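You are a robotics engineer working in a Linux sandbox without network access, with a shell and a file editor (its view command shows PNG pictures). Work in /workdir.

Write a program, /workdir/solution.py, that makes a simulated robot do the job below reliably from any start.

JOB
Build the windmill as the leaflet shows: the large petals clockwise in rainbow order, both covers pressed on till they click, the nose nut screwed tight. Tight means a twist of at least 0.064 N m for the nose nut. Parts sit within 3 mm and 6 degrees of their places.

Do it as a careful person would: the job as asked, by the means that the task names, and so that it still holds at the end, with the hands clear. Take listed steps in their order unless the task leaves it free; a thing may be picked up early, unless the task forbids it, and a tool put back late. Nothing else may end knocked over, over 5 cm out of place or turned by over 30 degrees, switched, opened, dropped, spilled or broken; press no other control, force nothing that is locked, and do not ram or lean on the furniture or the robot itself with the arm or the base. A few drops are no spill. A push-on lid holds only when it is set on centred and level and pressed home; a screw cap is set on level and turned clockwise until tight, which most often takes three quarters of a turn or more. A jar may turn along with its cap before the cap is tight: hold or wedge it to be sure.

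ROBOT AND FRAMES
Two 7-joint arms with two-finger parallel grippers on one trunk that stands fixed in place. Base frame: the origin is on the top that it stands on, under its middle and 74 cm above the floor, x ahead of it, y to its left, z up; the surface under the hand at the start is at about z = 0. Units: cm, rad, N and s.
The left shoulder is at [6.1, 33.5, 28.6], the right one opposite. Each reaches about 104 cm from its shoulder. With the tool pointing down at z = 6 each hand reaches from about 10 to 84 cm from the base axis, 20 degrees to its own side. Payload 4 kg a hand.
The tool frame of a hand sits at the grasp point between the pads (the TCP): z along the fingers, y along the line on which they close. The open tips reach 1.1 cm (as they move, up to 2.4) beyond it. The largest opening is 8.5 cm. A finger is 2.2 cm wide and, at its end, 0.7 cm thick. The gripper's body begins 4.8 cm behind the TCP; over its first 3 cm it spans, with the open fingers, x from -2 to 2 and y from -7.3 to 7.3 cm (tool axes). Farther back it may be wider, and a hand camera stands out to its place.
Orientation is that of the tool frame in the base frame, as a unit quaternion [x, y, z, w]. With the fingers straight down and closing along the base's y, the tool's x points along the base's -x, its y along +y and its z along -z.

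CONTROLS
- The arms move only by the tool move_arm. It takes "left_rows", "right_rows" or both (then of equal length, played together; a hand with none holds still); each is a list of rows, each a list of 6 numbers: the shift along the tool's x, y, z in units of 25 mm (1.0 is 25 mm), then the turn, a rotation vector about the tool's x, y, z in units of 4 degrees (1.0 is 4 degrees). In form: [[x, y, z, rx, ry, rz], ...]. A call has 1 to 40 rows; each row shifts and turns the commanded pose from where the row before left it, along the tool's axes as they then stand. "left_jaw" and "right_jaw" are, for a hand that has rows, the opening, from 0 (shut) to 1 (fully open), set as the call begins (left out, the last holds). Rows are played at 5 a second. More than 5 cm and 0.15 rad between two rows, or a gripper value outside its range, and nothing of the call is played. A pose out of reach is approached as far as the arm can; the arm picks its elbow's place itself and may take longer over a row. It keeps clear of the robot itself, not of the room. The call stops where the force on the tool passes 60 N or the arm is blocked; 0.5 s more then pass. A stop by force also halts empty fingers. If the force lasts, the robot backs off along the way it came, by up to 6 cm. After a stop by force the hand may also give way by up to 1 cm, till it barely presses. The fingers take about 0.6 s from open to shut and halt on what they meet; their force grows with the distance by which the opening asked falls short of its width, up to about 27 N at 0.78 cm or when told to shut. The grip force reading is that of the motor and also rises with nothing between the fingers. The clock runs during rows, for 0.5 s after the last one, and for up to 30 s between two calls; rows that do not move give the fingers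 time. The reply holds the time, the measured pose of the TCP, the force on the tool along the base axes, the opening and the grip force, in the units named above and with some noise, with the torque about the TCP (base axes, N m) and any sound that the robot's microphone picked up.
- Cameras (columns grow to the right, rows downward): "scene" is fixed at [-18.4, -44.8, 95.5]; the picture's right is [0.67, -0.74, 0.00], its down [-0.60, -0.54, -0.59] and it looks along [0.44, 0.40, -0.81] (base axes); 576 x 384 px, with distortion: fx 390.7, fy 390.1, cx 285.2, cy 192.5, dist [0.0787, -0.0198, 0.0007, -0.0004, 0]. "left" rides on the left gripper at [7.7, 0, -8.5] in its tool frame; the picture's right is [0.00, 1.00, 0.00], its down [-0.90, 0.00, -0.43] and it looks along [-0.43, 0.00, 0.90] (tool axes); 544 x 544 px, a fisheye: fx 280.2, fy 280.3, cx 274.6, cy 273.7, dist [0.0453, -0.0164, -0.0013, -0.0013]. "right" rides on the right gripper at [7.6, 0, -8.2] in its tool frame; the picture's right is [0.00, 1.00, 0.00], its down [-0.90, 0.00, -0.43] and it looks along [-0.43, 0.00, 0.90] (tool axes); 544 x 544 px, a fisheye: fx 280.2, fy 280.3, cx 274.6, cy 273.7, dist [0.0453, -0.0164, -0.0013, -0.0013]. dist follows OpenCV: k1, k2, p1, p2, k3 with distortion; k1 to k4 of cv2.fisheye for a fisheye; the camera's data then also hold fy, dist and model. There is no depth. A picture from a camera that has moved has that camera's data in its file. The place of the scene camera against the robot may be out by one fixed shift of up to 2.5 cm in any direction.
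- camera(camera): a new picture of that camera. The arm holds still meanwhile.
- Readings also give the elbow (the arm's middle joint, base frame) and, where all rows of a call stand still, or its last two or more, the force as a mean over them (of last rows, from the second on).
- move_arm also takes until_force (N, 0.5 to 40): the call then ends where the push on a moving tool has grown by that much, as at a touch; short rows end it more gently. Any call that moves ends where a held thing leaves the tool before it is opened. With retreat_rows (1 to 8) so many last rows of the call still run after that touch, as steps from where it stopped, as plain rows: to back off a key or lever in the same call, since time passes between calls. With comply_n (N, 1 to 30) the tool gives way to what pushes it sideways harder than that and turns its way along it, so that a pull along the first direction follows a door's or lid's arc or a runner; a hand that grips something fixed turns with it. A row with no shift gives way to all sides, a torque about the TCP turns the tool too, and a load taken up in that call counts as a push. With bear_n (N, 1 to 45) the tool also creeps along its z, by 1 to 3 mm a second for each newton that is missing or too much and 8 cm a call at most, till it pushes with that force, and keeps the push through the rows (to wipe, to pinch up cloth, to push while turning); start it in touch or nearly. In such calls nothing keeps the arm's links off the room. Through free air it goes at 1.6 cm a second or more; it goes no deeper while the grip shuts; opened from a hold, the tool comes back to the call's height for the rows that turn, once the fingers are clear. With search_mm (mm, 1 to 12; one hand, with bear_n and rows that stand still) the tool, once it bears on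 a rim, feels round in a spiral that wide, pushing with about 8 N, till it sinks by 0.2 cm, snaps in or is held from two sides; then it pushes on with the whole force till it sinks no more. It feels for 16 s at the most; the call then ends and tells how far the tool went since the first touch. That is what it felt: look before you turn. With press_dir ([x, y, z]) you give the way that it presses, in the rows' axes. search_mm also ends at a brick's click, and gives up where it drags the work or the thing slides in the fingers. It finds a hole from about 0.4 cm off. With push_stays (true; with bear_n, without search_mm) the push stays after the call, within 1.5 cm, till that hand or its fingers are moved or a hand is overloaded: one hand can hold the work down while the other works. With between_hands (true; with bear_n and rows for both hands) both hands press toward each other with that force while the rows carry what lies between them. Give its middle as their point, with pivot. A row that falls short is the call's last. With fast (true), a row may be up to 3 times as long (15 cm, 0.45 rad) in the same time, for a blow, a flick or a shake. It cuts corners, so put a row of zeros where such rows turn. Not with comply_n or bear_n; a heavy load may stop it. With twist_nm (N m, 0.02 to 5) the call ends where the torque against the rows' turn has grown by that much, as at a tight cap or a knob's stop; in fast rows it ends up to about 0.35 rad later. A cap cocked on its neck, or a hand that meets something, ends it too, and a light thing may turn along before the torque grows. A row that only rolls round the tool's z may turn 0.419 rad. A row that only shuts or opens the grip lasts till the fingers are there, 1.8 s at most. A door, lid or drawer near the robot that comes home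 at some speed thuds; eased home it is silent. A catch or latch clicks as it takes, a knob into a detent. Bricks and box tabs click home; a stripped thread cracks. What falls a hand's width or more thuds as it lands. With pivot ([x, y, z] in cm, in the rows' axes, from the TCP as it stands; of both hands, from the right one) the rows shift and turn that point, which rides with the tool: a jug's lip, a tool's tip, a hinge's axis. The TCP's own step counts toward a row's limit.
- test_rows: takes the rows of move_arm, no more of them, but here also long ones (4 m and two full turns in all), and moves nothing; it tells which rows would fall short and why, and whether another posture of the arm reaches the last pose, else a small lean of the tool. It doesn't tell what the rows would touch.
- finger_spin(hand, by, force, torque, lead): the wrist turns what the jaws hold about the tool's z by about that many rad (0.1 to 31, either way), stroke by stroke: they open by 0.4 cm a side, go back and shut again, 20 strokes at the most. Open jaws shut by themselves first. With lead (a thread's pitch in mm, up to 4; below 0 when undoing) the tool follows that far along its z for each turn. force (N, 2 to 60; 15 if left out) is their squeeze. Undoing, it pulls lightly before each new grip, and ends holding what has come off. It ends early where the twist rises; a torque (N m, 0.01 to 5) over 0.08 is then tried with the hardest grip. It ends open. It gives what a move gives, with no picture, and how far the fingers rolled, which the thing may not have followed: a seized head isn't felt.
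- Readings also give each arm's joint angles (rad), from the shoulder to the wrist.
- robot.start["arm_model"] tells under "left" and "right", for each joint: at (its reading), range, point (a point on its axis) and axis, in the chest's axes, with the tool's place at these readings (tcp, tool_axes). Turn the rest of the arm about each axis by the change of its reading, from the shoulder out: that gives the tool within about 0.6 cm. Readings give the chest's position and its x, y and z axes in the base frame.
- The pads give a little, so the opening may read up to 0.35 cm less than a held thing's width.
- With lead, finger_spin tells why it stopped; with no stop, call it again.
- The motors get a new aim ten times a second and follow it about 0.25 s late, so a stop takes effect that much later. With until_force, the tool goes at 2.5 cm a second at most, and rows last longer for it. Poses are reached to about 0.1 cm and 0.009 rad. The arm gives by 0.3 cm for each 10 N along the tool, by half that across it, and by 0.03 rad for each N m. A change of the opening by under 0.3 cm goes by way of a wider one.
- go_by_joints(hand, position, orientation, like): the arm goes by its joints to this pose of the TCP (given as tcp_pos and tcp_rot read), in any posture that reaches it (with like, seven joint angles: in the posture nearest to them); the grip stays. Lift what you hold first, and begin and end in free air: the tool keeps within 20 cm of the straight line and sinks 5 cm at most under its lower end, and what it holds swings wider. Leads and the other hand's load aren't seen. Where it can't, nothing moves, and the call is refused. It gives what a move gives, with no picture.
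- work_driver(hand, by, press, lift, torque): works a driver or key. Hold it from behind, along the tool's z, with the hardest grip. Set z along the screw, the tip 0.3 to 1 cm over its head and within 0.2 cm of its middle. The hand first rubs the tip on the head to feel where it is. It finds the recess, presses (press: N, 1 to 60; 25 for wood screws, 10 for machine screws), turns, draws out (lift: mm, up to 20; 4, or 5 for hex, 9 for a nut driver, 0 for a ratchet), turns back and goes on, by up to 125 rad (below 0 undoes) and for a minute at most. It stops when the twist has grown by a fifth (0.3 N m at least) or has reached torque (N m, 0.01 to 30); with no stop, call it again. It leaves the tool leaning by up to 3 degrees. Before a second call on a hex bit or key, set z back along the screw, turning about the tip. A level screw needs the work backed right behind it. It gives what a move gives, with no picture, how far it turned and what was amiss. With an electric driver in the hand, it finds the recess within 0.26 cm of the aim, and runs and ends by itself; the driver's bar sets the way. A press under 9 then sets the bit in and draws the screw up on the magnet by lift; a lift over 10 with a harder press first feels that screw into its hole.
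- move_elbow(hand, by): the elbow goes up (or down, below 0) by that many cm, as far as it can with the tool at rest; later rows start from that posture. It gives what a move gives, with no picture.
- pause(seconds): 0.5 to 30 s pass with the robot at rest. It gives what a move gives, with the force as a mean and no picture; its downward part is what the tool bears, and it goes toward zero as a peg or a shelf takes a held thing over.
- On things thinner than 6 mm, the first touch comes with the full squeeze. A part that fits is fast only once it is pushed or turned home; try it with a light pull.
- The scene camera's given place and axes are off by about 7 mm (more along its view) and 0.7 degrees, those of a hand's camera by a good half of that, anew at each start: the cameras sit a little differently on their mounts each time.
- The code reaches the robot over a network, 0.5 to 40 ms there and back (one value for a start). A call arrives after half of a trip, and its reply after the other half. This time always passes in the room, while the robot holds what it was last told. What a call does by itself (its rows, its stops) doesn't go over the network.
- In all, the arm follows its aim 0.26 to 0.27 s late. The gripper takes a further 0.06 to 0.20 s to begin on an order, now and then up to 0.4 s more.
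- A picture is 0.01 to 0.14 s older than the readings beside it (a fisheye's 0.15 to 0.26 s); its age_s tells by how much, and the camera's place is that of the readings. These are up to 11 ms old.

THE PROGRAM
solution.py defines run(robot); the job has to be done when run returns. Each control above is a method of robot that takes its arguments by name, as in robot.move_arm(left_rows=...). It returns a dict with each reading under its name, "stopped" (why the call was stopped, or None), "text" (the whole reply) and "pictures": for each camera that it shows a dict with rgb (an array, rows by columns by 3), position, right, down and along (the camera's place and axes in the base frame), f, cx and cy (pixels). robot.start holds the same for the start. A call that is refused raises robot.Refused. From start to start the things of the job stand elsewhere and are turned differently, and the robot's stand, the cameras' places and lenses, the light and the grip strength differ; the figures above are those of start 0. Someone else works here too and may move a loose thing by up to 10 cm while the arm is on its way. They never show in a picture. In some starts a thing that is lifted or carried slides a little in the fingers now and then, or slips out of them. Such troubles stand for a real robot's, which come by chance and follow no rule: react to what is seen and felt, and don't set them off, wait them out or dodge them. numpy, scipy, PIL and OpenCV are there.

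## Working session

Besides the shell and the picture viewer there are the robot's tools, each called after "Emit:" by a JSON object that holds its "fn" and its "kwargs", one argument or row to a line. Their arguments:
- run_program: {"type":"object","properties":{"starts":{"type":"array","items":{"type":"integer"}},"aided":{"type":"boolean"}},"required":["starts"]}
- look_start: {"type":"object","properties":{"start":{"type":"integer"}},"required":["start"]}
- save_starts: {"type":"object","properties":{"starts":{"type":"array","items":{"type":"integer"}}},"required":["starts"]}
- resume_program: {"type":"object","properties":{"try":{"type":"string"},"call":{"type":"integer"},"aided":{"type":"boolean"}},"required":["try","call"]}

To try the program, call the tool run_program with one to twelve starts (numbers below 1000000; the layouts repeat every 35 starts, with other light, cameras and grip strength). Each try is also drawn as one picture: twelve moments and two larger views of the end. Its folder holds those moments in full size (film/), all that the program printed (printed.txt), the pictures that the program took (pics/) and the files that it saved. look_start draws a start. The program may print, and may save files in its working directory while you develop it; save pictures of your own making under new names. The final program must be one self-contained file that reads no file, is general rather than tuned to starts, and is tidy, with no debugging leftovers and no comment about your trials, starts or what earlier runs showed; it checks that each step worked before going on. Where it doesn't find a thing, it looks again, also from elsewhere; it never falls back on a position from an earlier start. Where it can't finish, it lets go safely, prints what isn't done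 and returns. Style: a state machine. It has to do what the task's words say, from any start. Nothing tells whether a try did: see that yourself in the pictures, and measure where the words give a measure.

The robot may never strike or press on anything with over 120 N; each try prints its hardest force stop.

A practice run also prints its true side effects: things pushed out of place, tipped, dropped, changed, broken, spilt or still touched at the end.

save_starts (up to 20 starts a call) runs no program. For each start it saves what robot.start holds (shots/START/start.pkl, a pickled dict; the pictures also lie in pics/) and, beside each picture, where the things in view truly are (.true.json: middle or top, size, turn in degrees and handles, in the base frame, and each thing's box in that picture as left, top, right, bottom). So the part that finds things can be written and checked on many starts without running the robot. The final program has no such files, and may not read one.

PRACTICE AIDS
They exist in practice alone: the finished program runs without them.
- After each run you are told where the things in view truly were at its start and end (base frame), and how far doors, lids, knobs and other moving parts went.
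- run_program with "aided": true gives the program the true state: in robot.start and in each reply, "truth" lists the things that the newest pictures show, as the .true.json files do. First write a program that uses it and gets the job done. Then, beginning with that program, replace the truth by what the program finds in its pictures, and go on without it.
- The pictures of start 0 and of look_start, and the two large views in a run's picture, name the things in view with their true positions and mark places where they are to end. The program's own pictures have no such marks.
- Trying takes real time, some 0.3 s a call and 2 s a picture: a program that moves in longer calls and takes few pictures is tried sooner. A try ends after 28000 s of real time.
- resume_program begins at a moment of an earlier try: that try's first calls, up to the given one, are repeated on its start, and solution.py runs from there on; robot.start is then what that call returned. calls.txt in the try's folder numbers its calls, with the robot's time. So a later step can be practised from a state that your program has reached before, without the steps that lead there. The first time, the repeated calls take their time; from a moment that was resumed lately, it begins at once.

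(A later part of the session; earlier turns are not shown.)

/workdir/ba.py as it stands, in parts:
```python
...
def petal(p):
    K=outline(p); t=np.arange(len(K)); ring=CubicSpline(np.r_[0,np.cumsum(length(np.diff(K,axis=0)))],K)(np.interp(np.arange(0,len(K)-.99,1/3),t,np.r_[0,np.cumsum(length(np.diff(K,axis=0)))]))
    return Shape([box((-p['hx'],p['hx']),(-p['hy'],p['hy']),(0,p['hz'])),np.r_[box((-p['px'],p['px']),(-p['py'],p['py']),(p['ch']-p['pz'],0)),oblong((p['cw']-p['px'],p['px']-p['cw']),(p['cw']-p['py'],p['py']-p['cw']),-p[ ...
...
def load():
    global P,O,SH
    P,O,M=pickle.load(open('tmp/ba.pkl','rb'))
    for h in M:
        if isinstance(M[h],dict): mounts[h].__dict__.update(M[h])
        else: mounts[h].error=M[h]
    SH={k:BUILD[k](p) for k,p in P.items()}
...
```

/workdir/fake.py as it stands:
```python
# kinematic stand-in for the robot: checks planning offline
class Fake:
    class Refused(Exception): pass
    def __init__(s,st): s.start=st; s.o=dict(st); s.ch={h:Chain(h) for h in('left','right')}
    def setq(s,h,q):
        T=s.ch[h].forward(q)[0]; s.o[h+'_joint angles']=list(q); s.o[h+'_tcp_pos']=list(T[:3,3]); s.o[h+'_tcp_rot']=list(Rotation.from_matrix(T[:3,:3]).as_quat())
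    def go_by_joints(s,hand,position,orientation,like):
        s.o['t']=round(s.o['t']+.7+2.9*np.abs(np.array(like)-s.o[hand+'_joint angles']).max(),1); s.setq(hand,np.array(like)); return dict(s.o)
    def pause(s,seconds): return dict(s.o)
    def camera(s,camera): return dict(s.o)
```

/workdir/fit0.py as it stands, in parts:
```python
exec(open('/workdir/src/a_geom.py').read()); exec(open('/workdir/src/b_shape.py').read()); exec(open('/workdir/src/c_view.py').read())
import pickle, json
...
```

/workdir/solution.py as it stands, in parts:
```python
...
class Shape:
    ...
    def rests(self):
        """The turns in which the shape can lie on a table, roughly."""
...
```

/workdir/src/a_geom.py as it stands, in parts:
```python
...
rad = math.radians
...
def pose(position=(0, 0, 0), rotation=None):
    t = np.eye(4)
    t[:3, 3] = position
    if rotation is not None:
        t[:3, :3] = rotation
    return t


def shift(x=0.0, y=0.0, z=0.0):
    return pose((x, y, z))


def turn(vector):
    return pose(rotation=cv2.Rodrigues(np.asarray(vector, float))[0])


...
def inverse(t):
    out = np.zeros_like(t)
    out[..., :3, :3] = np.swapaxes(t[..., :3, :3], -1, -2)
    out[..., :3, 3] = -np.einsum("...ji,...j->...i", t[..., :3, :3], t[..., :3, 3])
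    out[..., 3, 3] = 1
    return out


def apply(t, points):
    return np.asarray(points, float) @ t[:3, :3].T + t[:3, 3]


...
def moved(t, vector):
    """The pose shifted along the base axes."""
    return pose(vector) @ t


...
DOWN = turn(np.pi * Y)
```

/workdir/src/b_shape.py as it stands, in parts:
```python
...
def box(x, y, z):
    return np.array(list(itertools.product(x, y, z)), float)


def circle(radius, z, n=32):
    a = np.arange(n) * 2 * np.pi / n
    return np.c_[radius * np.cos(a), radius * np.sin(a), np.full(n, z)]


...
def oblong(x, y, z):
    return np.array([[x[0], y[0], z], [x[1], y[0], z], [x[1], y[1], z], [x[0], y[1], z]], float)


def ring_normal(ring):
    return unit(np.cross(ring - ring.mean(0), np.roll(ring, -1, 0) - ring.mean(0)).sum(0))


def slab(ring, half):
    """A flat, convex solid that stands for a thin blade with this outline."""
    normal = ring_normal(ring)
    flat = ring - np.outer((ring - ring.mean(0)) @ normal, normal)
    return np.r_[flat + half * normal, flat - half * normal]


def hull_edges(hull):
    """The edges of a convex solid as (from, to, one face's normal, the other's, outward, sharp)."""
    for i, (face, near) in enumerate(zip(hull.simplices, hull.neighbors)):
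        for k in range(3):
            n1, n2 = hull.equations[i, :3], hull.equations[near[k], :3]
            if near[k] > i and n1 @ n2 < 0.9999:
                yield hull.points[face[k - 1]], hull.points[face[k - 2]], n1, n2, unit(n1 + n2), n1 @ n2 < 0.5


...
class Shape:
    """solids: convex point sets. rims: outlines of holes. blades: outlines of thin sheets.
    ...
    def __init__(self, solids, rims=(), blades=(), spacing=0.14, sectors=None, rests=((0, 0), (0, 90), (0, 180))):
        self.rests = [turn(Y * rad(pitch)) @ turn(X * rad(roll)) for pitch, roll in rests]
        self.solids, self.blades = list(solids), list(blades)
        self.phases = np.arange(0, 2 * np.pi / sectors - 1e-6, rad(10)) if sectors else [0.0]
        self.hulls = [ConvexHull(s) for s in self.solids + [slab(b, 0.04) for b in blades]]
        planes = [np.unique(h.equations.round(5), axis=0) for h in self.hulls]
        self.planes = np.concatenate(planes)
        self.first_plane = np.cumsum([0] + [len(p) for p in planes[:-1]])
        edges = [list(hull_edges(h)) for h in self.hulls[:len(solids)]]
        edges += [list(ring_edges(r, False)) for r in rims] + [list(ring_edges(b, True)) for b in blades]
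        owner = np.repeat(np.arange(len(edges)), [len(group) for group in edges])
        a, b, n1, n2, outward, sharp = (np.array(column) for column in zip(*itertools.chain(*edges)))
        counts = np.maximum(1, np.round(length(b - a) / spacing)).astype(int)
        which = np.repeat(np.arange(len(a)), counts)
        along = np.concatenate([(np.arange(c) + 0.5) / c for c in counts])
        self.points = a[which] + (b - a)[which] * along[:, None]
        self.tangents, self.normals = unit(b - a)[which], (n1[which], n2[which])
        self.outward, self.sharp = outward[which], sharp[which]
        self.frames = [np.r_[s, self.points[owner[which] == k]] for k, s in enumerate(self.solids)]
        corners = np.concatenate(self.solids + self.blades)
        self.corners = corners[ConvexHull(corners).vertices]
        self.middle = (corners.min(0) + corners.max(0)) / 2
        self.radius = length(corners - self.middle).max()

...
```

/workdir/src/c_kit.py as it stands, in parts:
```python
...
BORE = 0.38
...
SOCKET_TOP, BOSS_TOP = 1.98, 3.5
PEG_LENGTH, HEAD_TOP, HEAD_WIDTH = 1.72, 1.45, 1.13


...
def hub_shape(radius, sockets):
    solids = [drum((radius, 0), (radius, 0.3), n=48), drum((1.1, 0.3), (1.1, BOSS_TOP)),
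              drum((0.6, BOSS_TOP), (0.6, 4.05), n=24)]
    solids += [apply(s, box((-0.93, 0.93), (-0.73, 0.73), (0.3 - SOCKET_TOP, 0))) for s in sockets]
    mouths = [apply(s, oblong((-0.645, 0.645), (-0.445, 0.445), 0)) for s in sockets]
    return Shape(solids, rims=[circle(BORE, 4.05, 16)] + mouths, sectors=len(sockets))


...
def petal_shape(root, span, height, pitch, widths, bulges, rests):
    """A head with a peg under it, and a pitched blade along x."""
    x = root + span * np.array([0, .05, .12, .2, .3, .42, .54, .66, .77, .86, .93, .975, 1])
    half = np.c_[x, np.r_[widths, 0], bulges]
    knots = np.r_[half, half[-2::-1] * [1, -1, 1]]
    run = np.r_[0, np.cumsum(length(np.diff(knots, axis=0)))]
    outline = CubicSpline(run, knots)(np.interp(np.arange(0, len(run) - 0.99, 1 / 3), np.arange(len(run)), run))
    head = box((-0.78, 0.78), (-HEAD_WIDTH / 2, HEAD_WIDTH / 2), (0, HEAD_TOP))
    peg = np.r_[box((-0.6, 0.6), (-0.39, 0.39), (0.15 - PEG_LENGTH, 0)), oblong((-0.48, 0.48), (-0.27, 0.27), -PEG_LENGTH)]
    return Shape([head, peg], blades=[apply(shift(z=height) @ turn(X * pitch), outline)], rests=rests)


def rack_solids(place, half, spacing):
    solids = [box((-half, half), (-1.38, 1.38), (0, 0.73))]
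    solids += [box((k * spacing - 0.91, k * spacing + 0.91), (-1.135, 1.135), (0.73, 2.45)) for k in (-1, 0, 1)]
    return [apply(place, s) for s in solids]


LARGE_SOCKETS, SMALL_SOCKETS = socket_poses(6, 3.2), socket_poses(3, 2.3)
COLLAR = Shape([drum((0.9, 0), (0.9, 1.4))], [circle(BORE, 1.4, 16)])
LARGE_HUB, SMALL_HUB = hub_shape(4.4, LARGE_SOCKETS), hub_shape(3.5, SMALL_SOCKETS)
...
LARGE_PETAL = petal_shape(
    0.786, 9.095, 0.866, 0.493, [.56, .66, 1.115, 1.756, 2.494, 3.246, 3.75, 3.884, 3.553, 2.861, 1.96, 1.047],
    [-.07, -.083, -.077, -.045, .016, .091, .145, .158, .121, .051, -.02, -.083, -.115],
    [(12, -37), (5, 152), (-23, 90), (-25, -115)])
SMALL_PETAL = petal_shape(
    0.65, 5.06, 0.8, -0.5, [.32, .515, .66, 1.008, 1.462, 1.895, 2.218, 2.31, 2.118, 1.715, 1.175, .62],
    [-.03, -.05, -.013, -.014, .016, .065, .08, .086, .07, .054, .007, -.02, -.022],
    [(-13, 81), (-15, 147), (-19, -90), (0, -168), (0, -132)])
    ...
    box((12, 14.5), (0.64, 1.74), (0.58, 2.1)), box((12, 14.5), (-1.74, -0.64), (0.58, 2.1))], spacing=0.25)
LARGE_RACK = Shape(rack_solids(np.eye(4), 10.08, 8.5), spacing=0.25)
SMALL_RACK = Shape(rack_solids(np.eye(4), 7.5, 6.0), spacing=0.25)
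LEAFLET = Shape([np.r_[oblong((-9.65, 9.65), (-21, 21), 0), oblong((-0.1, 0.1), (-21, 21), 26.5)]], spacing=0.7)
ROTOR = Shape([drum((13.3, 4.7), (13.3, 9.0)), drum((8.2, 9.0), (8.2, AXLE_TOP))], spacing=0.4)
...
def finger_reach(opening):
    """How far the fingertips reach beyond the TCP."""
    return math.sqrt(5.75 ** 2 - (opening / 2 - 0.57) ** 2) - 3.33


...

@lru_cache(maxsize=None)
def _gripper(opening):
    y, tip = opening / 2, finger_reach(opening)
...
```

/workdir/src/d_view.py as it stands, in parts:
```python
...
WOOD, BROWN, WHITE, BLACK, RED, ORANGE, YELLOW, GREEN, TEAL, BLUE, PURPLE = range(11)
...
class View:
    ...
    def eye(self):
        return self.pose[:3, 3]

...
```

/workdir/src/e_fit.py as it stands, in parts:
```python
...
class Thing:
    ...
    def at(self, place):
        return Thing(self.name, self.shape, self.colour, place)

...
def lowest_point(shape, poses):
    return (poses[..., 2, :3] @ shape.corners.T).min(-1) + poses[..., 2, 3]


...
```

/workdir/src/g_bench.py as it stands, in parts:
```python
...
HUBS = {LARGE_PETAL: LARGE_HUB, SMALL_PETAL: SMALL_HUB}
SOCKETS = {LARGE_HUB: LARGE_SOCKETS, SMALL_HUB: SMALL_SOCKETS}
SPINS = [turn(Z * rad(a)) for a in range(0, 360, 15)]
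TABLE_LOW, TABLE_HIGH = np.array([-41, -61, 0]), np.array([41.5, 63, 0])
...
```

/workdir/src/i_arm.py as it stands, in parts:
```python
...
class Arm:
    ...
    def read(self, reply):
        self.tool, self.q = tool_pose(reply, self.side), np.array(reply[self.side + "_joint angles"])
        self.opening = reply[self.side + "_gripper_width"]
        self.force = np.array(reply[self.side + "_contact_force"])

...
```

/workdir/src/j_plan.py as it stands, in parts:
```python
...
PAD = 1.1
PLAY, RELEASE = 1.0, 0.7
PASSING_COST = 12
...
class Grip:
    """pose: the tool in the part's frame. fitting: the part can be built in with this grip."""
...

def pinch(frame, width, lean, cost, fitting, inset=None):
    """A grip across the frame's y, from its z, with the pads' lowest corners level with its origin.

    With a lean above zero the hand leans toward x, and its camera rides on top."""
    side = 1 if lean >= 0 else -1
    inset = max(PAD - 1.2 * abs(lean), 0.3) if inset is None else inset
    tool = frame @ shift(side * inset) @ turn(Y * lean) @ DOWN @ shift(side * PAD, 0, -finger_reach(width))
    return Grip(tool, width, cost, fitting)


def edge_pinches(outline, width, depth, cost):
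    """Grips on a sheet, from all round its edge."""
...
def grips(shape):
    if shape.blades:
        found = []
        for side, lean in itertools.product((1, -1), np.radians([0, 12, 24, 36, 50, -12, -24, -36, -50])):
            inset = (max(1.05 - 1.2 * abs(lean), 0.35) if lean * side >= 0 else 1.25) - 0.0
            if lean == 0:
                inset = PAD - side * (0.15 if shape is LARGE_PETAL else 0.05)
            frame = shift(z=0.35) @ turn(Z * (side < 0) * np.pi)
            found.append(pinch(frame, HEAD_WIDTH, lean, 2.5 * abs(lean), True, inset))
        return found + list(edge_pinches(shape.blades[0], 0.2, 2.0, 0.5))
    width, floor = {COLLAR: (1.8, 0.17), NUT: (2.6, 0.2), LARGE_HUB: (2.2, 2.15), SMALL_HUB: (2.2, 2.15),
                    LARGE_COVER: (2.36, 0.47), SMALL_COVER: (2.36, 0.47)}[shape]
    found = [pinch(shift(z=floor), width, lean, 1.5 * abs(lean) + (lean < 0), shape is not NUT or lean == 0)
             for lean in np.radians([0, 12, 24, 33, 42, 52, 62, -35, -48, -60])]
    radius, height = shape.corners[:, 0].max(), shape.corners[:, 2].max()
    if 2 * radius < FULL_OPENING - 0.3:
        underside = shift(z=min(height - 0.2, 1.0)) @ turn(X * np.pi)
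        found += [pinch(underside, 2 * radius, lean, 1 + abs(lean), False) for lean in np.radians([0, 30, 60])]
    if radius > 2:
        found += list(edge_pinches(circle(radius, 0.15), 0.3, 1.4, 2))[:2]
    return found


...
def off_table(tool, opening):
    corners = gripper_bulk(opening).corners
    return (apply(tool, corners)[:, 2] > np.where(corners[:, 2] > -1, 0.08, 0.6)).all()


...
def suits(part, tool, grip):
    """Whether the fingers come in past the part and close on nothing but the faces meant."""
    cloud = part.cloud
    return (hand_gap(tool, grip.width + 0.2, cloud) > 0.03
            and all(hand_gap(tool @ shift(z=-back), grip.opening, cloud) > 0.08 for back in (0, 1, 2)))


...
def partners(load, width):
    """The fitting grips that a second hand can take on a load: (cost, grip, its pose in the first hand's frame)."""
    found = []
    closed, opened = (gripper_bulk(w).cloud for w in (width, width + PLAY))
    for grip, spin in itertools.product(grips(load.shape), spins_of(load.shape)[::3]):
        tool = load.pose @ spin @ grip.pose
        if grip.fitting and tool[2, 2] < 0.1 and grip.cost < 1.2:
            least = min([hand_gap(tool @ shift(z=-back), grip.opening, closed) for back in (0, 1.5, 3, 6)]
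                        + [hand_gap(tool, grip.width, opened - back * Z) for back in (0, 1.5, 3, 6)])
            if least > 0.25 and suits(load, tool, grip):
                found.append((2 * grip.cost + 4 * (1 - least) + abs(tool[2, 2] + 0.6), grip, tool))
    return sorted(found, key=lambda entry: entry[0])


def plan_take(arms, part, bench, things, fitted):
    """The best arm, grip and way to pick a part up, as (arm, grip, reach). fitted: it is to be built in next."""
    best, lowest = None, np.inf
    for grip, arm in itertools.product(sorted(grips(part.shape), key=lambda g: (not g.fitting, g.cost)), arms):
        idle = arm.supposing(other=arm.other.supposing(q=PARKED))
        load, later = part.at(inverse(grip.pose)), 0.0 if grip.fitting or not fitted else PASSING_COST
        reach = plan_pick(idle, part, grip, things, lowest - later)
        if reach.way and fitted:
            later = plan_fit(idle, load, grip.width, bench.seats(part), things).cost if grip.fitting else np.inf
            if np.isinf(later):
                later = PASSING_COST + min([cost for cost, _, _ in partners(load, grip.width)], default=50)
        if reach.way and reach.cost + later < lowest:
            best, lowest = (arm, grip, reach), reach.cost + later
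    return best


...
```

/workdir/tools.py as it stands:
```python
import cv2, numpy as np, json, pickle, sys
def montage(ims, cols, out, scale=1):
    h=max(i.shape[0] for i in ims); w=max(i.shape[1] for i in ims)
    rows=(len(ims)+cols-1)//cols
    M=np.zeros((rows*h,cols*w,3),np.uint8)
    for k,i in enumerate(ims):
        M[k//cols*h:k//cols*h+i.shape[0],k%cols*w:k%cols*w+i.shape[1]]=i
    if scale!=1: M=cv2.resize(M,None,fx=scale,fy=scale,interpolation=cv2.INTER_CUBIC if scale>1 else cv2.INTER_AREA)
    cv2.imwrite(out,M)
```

View /workdir/tmp/m.png

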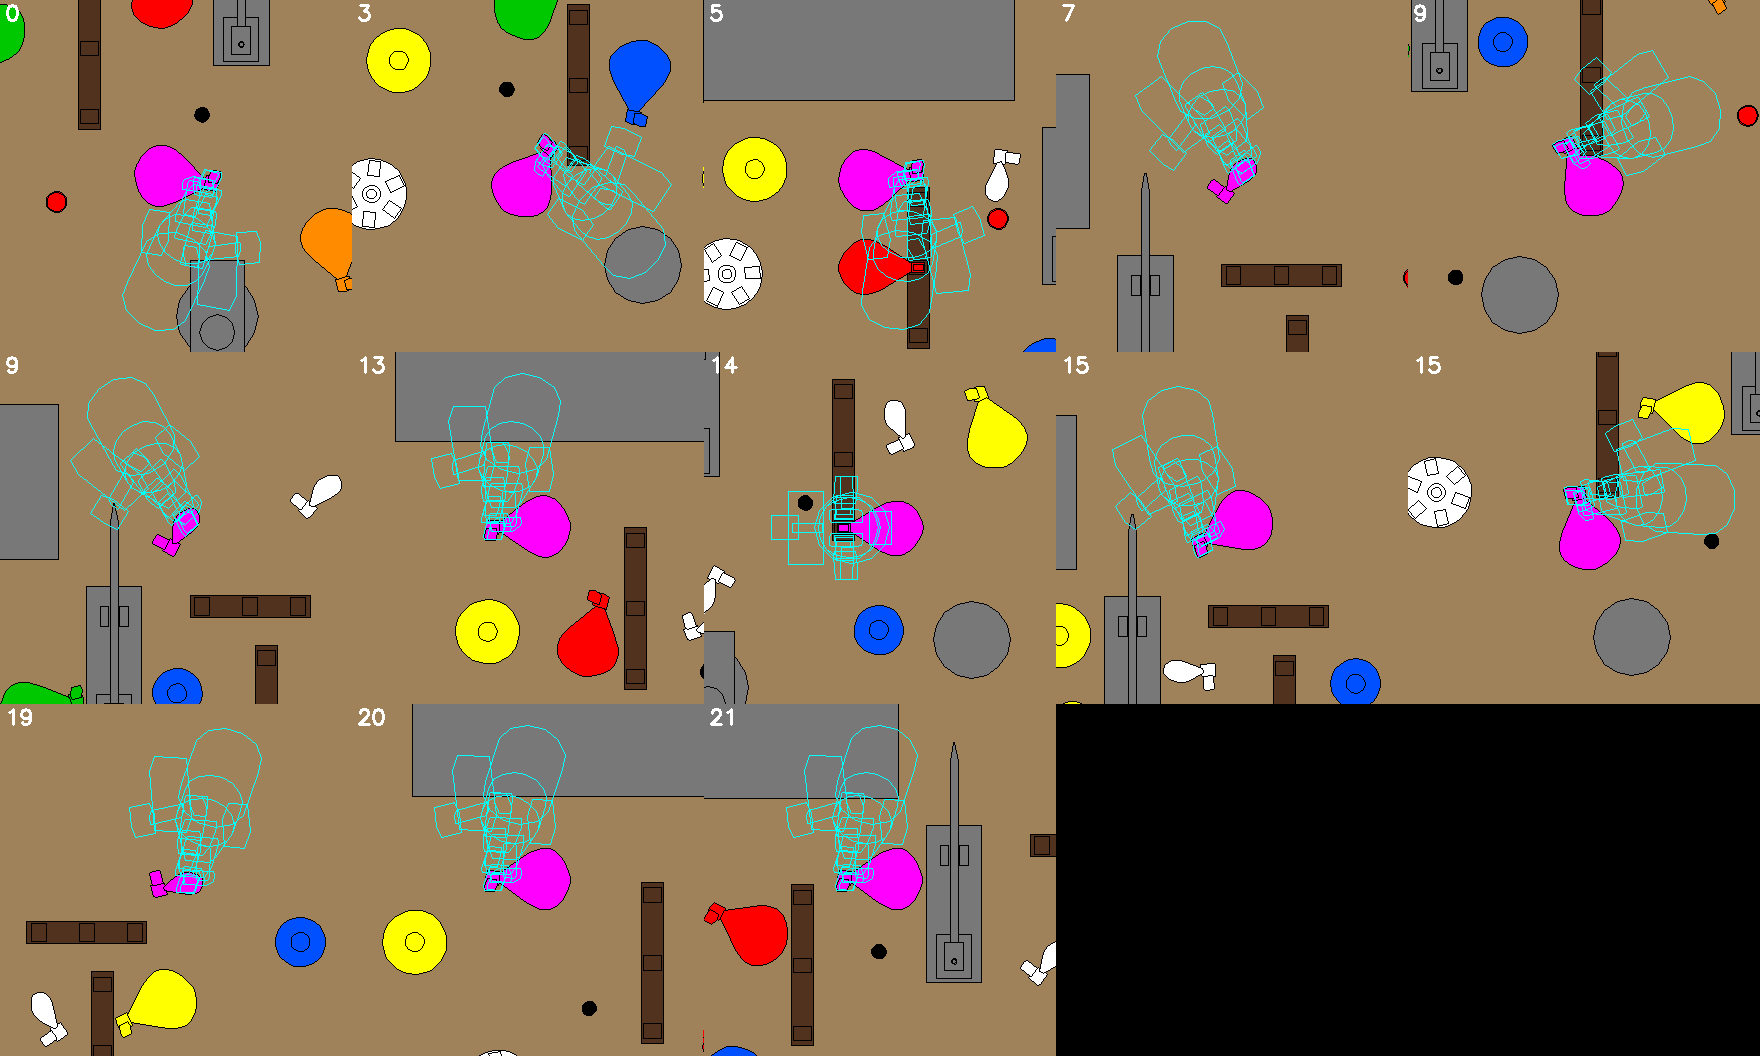

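```bash
cd /workdir && python3 - <<'E'
p='src/c_kit.py'; s=open(p).read()
a=s.index("def rack_solids("); b=s.index("LARGE_SOCKETS, SMALL_SOCKETS =")
s=s[:a]+'''def rack_sockets(spacing):
    return [shift(k * spacing, 0, 2.45) @ turn(Z * side * np.pi / 2) for k in (-1, 0, 1) for side in (-1, 1)]


def rack_shape(half, sockets):
    solids = [box((-half, half), (-1.38, 1.38), (0, 0.73))]
    solids += [apply(s, box((-1.135, 1.135), (-0.91, 0.91), (-1.72, 0))) for s in sockets[::2]]
    return Shape(solids, rims=[apply(s, MOUTH) for s in sockets[::2]], spacing=0.2)


'''+s[b:]
s=s.replace("mouths = [apply(s, oblong((-0.645, 0.645), (-0.445, 0.445), 0)) for s in sockets]\n    return Shape(solids, rims=[circle(BORE, 4.05, 16)] + mouths, sectors=len(sockets))",
"return Shape(solids, rims=[circle(BORE, 4.05, 16)] + [apply(s, MOUTH) for s in sockets], sectors=len(sockets))")
s=s.replace("PEG_LENGTH, HEAD_TOP, HEAD_WIDTH = 1.72, 1.45, 1.13\n","PEG_LENGTH, HEAD_TOP, HEAD_LENGTH, HEAD_WIDTH = 1.72, 1.45, 1.56, 1.13\nMOUTH = oblong((-0.645, 0.645), (-0.445, 0.445), 0)\n")
s=s.replace("head = box((-0.78, 0.78),","head = box((-HEAD_LENGTH / 2, HEAD_LENGTH / 2),")
s=s.replace('''LARGE_RACK = Shape(rack_solids(np.eye(4), 10.08, 8.5), spacing=0.25)
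SMALL_RACK = Shape(rack_solids(np.eye(4), 7.5, 6.0), spacing=0.25)
''','''LARGE_RACK, SMALL_RACK = rack_shape(10.08, rack_sockets(8.5)), rack_shape(7.5, rack_sockets(6.0))
SOCKETS = {LARGE_HUB: LARGE_SOCKETS, SMALL_HUB: SMALL_SOCKETS, LARGE_RACK: rack_sockets(8.5), SMALL_RACK: rack_sockets(6.0)}
''')
open(p,'w').write(s)
p='src/g_bench.py'; s=open(p).read()
s=s.replace("SOCKETS = {LARGE_HUB: LARGE_SOCKETS, SMALL_HUB: SMALL_SOCKETS}\n","")
open(p,'w').write(s)

p='src/j_plan.py'; s=open(p).read()
a=s.index("@lru_cache(maxsize=None)\ndef grips"); b=s.index("    width, floor = {")
s=s[:a]+'''def head_pinches(shape, frame, width, span):
    """Grips on two faces of a petal's head, from all round, each as deep as the blade and a socket allow."""
    points = apply(inverse(frame), np.r_[shape.cloud, shape.points])
    blade = points[np.abs(np.abs(points[:, 1]) - width / 2 - 0.94) < 0.9]
    face = box(np.linspace(-span / 2, span / 2, 15), [0], np.linspace(0, HEAD_TOP, 15))
    offsets = np.arange(-1.5, 1.51, 0.05)
    for lean in np.radians(np.arange(-180, 180, 12)):
        axes, fitting = turn(Y * lean), abs(lean) < rad(62)
        (u, _, v), (face_u, _, face_v) = apply(axes.T, blade).T, apply(axes.T, face).T
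        tips = np.maximum(np.where(np.abs(u - offsets[:, None]) < PAD + 0.17, v + 0.2, -9).max(1), face_v.min() + 0.35)
        if fitting:
            tips = np.maximum(tips, (0.3 + offsets * math.sin(lean) + PAD * abs(math.sin(lean))) / math.cos(lean))
        contact = ((np.abs(face_u - offsets[:, None]) < PAD) & (face_v > tips[:, None])).mean(1)
        k = np.argmax(contact - 0.04 * np.abs(offsets - face_u.mean()))
        for side in (0, np.pi) if contact[k] > 0.14 else ():
            tool = frame @ axes @ shift(offsets[k], 0, tips[k] + finger_reach(width)) @ DOWN @ turn(Z * side)
            yield Grip(tool, width, 5 * max(0.7 - contact[k], 0) + min(abs(lean), 1), fitting)


@lru_cache(maxsize=None)
def grips(shape):
    if shape.blades:
        return [*head_pinches(shape, np.eye(4), HEAD_WIDTH, HEAD_LENGTH),
                *head_pinches(shape, turn(Z * np.pi / 2), HEAD_LENGTH, HEAD_WIDTH),
                *edge_pinches(shape.blades[0], 0.2, 2.0, 0.5)]
'''+s[b:]
s=s.replace('''def pinch(frame, width, lean, cost, fitting, inset=None):''','''def pinch(frame, width, lean, cost, fitting):''').replace("inset = max(PAD - 1.2 * abs(lean), 0.3) if inset is None else inset","inset = max(PAD - 1.2 * abs(lean), 0.3)")
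open(p,'w').write(s)
E
cat > tmp/t9.py <<'E'
exec(open('dev.py').read())
for S in (LARGE_PETAL,SMALL_PETAL):
    P=Thing('p',S,RED,np.eye(4)); rest=S.rests[0]; rest=moved(rest,[0,0,-lowest_point(S,rest)])
    for i,g in enumerate(grips(S)):
        if g.width>1 and i%2==0:
            tip=apply(g.pose,[0,0,finger_reach(g.width)]); T=rest@g.pose
            print(i,g.width,(-g.pose[:3,2]).round(2),tip.round(2),'%.1f'%g.cost,g.fitting,suits(P,g.pose,g),'LYING elev %.0f'%np.degrees(np.arcsin(-T[2,2])) if off_table(T,g.opening) else '')
E
python3 tmp/t9.py
```

```text
0 1.13 [-0. -0. -1.] [-0.35  0.    1.1 ] 1.1 False True 
2 1.13 [-0.21 -0.   -0.98] [-0.23  0.    1.31] 1.0 False True 
4 1.13 [-0.41 -0.   -0.91] [-0.11  0.    1.46] 1.0 False True 
6 1.13 [-0.59 -0.   -0.81] [0.03 0.   1.57] 1.0 False True 
8 1.13 [-0.74 -0.   -0.67] [0.3  0.   1.01] 1.0 False True 
10 1.13 [-0.87 -0.   -0.5 ] [0.46 0.   1.02] 1.0 False True 
12 1.13 [-0.95 -0.   -0.31] [0.58 0.   0.93] 1.0 False True 
14 1.13 [-0.99 -0.   -0.1 ] [0.5  0.   0.76] 1.0 False True 
16 1.13 [-0.99 -0.    0.1 ] [0.5  0.   0.65] 1.0 False True 
18 1.13 [-0.95 -0.    0.31] [0.59 0.   0.54] 1.0 False True 
20 1.13 [-0.87 -0.    0.5 ] [0.81 0.   1.26] 1.9 True True LYING elev 35
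22 1.13 [-0.74 -0.    0.67] [0.63 0.   1.12] 1.8 True True LYING elev 43
24 1.13 [-0.59 -0.    0.81] [0.29 0.   0.96] 1.8 True True LYING elev 49
26 1.13 [-0.41 -0.    0.91] [-0.17  0.    0.75] 1.8 True True LYING elev 53
28 1.13 [-0.21 -0.    0.98] [-0.12  0.    0.58] 0.8 True True LYING elev 54
30 1.13 [-0. -0.  1.] [-0.35  0.    0.35] 0.1 True True LYING elev 51
32 1.13 [ 0.21 -0.    0.98] [-0.45  0.    0.53] 0.5 True True LYING elev 46
34 1.13 [ 0.41 -0.    0.91] [-0.65  0.    0.75] 1.1 True True LYING elev 39
36 1.13 [ 0.59 -0.    0.81] [-0.86  0.    0.95] 1.6 True True LYING elev 31
38 1.13 [ 0.95 -0.   -0.31] [-0.95  0.   -0.22] 2.5 False False 
40 1.13 [ 0.87 -0.   -0.5 ] [-1.08  0.    0.22] 1.7 False True 
42 1.13 [ 0.74 -0.   -0.67] [-1.03  0.    0.65] 1.1 False True 
44 1.13 [ 0.59 -0.   -0.81] [-0.92  0.    0.92] 1.0 False True 
46 1.13 [ 0.41 -0.   -0.91] [-0.71  0.    1.1 ] 1.0 False True 
48 1.13 [ 0.21 -0.   -0.98] [-0.5   0.    1.15] 1.0 False True 
50 1.56 [-0. -0. -1.] [0.   0.85 0.42] 3.3 False True 
52 1.56 [-0.   -0.21 -0.98] [0.   1.   0.36] 3.4 False True 
54 1.56 [-0.   -0.41 -0.91] [0.   0.93 0.12] 3.4 False True 
56 1.56 [-0.   -0.59 -0.81] [0.   1.16 0.15] 3.1 False True 
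58 1.56 [-0.   -0.74 -0.67] [0.   1.18 0.05] 2.9 False True 
60 1.56 [-0.   -0.87 -0.5 ] [ 0.    0.99 -0.12] 2.6 False True 
62 1.56 [-0.   -0.95 -0.31] [ 0.    0.85 -0.56] 3.3 False True 
64 1.56 [-0.   -0.59  0.81] [0.   0.32 1.51] 3.3 True True LYING elev 78
66 1.56 [-0.   -0.41  0.91] [-0.   -0.45  1.01] 3.0 True True LYING elev 72
68 1.56 [-0.   -0.21  0.98] [-0.   -0.88  1.02] 3.0 True True LYING elev 62
70 1.56 [-0. -0.  1.] [-0.   -1.1   1.13] 2.8 True True LYING elev 51
72 1.56 [0.   0.95 0.31] [ 0.    0.16 -0.52] 3.2 False True 
74 1.56 [0.   0.99 0.1 ] [-0.   -0.09 -0.61] 3.3 False True 
76 1.56 [ 0.    0.99 -0.1 ] [-0.   -0.17 -0.48] 3.3 False True 
78 1.56 [ 0.    0.95 -0.31] [-0.   -0.41 -0.44] 3.3 False True 
80 1.56 [ 0.    0.87 -0.5 ] [-0.   -0.25 -0.15] 3.3 False True 
82 1.56 [ 0.    0.74 -0.67] [-0.   -0.47 -0.05] 3.1 False True 
84 1.56 [ 0.    0.59 -0.81] [-0.   -0.45  0.19] 2.7 False True 
86 1.56 [ 0.    0.41 -0.91] [0.   0.1  0.51] 2.8 False True 
88 1.56 [ 0.    0.21 -0.98] [0.   0.61 0.49] 3.3 False True 
0 1.13 [-0. -0. -1.] [-0.15  0.    1.1 ] 1.0 False True 
2 1.13 [-0.21 -0.   -0.98] [-0.09  0.    1.28] 1.0 False True 
4 1.13 [-0.41 -0.   -0.91] [0.11 0.   1.36] 1.0 False True 
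6 1.13 [-0.59 -0.   -0.81] [0.23 0.   1.42] 1.0 False True 
8 1.13 [-0.74 -0.   -0.67] [0.32 0.   1.43] 1.0 False True 
10 1.13 [-0.87 -0.   -0.5 ] [0.54 0.   1.06] 1.0 False True 
12 1.13 [-0.95 -0.   -0.31] [0.58 0.   0.93] 1.0 False True 
14 1.13 [-0.99 -0.   -0.1 ] [0.5  0.   0.76] 1.0 False True 
16 1.13 [-0.99 -0.    0.1 ] [0.5  0.   0.65] 1.0 False True 
18 1.13 [-0.95 -0.    0.31] [0.59 0.   0.54] 1.0 False True 
20 1.13 [-0.87 -0.    0.5 ] [0.83 0.   1.25] 1.8 True True 
22 1.13 [-0.74 -0.    0.67] [0.85 0.   1.12] 1.8 True True 
24 1.13 [-0.59 -0.    0.81] [0.55 0.   0.95] 1.5 True True 
26 1.13 [-0.41 -0.    0.91] [-0.06  0.    0.75] 1.6 True True 
28 1.13 [-0.21 -0.    0.98] [-0.01  0.    0.53] 0.6 True True 
30 1.13 [-0. -0.  1.] [-0.15  0.    0.35] 0.0 True True 
32 1.13 [ 0.21 -0.    0.98] [-0.3   0.    0.53] 0.4 True True 
34 1.13 [ 0.41 -0.    0.91] [-0.43  0.    0.75] 1.0 True True 
36 1.13 [ 0.59 -0.    0.81] [-0.67  0.    0.95] 1.5 True True 
38 1.13 [ 0.74 -0.    0.67] [-0.85  0.    1.12] 1.8 True True 
40 1.13 [ 0.95 -0.   -0.31] [-0.95  0.   -0.22] 2.5 False False 
42 1.13 [ 0.87 -0.   -0.5 ] [-1.08  0.    0.22] 1.7 False True 
44 1.13 [ 0.74 -0.   -0.67] [-1.03  0.    0.65] 1.1 False True 
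46 1.13 [ 0.59 -0.   -0.81] [-0.83  0.    0.98] 1.0 False True 
48 1.13 [ 0.41 -0.   -0.91] [-0.62  0.    1.14] 1.0 False True 
50 1.13 [ 0.21 -0.   -0.98] [-0.35  0.    1.18] 1.0 False True 
52 1.56 [-0. -0. -1.] [-0.   -1.    0.54] 3.3 False True 
54 1.56 [-0.   -0.21 -0.98] [-0.   -0.47  0.45] 3.2 False True 
56 1.56 [-0.   -0.41 -0.91] [-0.   -0.1   0.51] 2.8 False True 
58 1.56 [-0.   -0.59 -0.81] [0.   0.28 0.21] 3.0 False True 
60 1.56 [-0.   -0.74 -0.67] [ 0.    0.33 -0.04] 3.3 False True 
62 1.56 [-0.   -0.87 -0.5 ] [ 0.    0.63 -0.39] 3.4 False True 
64 1.56 [-0.   -0.95 -0.31] [ 0.    0.38 -0.45] 3.4 False True 
66 1.56 [-0.   -0.99 -0.1 ] [ 0.    0.13 -0.49] 3.4 False True 
68 1.56 [-0.   -0.99  0.1 ] [-0.   -0.1  -0.49] 3.4 False True 
70 1.56 [-0.   -0.95  0.31] [-0.   -0.04 -0.72] 3.3 False True 
72 1.56 [0.   0.21 0.98] [0.   0.69 1.06] 2.9 True True 
74 1.56 [0.   0.41 0.91] [0.   0.38 0.98] 2.8 True True 
76 1.56 [0.   0.59 0.81] [-0.   -0.03  1.24] 3.2 True True 
78 1.56 [ 0.    0.95 -0.31] [-0.   -0.85 -0.56] 3.3 False True 
80 1.56 [ 0.    0.87 -0.5 ] [-0.   -1.07 -0.13] 2.7 False True 
82 1.56 [ 0.    0.74 -0.67] [-0.   -1.13 -0.06] 3.1 False True 
84 1.56 [ 0.    0.59 -0.81] [-0.   -1.28  0.14] 3.4 False True 
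86 1.56 [ 0.    0.41 -0.91] [-0.   -0.93  0.12] 3.4 False True 
88 1.56 [ 0.    0.21 -0.98] [-0.   -1.05  0.35] 3.4 False True 
```

```bash
cd /workdir && python3 - <<'E'
p='src/b_shape.py'; s=open(p).read()
a=s.index("def slab("); b=s.index("def hull_edges")
s=s[:a]+'''def slabs(ring):
    """Flat, convex solids that stand for a thin blade with this outline: two for its neck, one for the rest."""
    normal, count = ring_normal(ring), len(ring)
    for a, b in ((0, 3), (3, 6), (6, count // 2)):
        piece = ring[np.r_[a:b + 1, count - 1 - b:count - a]]
        flat = piece - np.outer((piece - piece.mean(0)) @ normal, normal)
        yield np.r_[flat + 0.05 * normal, flat - 0.05 * normal]


'''+s[b:]
s=s.replace("self.solids + [slab(b, 0.04) for b in blades]]","self.solids + [s for b in blades for s in slabs(b)]]")
open(p,'w').write(s)

p='src/j_plan.py'; s=open(p).read()
a=s.index("def head_pinches"); b=s.index("    width, floor = {")
s=s[:a]+'''def head_pinches(petal, frame, width, span):
    """Grips on two faces of a petal's head, from all round, as deep as the blade, the table and a socket allow."""
    points = apply(inverse(frame), np.r_[petal.shape.cloud, petal.shape.points])
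    blade = points[np.abs(np.abs(points[:, 1]) - width / 2 - 0.94) < 0.9]
    face = box(np.linspace(-span / 2, span / 2, 15), [0], np.linspace(0, HEAD_TOP, 15))
    offsets = np.arange(-1.5, 1.51, 0.05)

    def clearing(plane, aside, margin):
        """How far back the fingertips stay to clear a plane, given as the row that yields heights above it."""
        return (margin - plane[3] - offsets * plane[0] + PAD * abs(plane[0]) + aside * abs(plane[1])) / plane[2]

    for lean in np.radians(np.arange(-180, 180, 12)):
        axes, fitting = turn(Y * lean), abs(lean) < rad(62)
        table = (petal.pose @ frame @ axes)[2]
        (u, _, v), (face_u, _, face_v) = apply(axes.T, blade).T, apply(axes.T, face).T
        tips = np.maximum(np.where(np.abs(u - offsets[:, None]) < PAD + 0.15, v + 0.18, -9).max(1), face_v.min() + 0.35)
        if fitting:
            tips = np.maximum(tips, clearing(axes[2], 0, 0.3))
        if table[2] > 0.3:
            tips = np.maximum(tips, clearing(table, (width + PLAY) / 2 + 0.7, 0.15))
        contact = ((np.abs(face_u - offsets[:, None]) < PAD) & (face_v > tips[:, None])).mean(1)
        k = np.argmax(contact - 0.04 * np.abs(offsets - face_u.mean()))
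        for side in (0, np.pi) if contact[k] > 0.12 else ():
            tool = frame @ axes @ shift(offsets[k], 0, tips[k] + finger_reach(width)) @ DOWN @ turn(Z * side)
            yield Grip(tool, width, 5 * max(0.7 - contact[k], 0) + min(abs(lean), 1), fitting)


def grips(part):
    shape = part.shape
    if shape.blades:
        return [*head_pinches(part, np.eye(4), HEAD_WIDTH, HEAD_LENGTH),
                *head_pinches(part, turn(Z * np.pi / 2), HEAD_LENGTH, HEAD_WIDTH),
                *edge_pinches(shape.blades[0], 0.2, 2.0, 0.5)]
'''+s[b:]
s=s.replace("itertools.product(grips(load.shape), spins_of","itertools.product(grips(load.at(shift(z=20))), spins_of").replace("sorted(grips(part.shape), key","sorted(grips(part), key")
s=s.replace("PLAY, RELEASE = 1.0, 0.7","PLAY, RELEASE = 0.9, 0.6")
open(p,'w').write(s)
E
cat > tmp/t9.py <<'E'
exec(open('dev.py').read())
for S in (LARGE_PETAL,SMALL_PETAL):
    rest=S.rests[0]; rest=moved(rest,[0,0,-lowest_point(S,rest)]); P=Thing('p',S,RED,rest); t0=time.time(); G=grips(P); print(time.time()-t0)
    for i,g in enumerate(G):
        tip=apply(g.pose,[0,0,finger_reach(g.width)]); T=rest@g.pose
        if g.width>1 and (off_table(T,g.opening) or off_table(T@turn(Z*np.pi),g.opening)) and i%2==0:
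            print(i,g.width,(-g.pose[:3,2]).round(2),tip.round(2),'%.1f'%g.cost,g.fitting,suits(P,T,g),'elev %.0f'%np.degrees(np.arcsin(-T[2,2])))
E
python3 tmp/t9.py
```

```text
0.19061923027038574
18 1.13 [-0.95 -0.    0.31] [0.59 0.   0.55] 1.0 False True elev 26
20 1.13 [-0.87 -0.    0.5 ] [0.83 0.   1.25] 1.8 True True elev 35
22 1.13 [-0.74 -0.    0.67] [0.85 0.   1.12] 1.8 True True elev 43
24 1.13 [-0.59 -0.    0.81] [0.67 0.   0.95] 1.5 True True elev 49
26 1.13 [-0.41 -0.    0.91] [0.05 0.   0.75] 1.4 True True elev 53
28 1.13 [-0.21 -0.    0.98] [0.14 0.   0.53] 0.5 True True elev 54
30 1.13 [-0. -0.  1.] [0.   0.   0.35] 0.0 True True elev 51
32 1.13 [ 0.21 -0.    0.98] [-0.3   0.    0.53] 0.4 True True elev 46
34 1.13 [ 0.41 -0.    0.91] [-0.43  0.    0.75] 1.0 True True elev 39
36 1.13 [ 0.59 -0.    0.81] [-0.67  0.    0.95] 1.5 True True elev 31
38 1.13 [ 0.74 -0.    0.67] [-0.85  0.    1.12] 1.8 True True elev 22
64 1.56 [-0.   -0.74  0.67] [0.   0.19 1.64] 3.7 True True elev 74
66 1.56 [-0.   -0.59  0.81] [0.   0.34 1.49] 3.3 True True elev 78
68 1.56 [-0.   -0.41  0.91] [-0.   -0.23  1.13] 3.0 True True elev 72
70 1.56 [-0.   -0.21  0.98] [-0.   -0.78  1.02] 2.9 True True elev 62
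72 1.56 [-0. -0.  1.] [-0.   -0.85  1.24] 2.8 True True elev 51
0.07711219787597656
80 1.56 [0.   0.41 0.91] [0.   0.61 0.88] 2.9 True True elev 32
82 1.56 [0.   0.59 0.81] [0.   0.43 1.01] 3.4 True True elev 44
```

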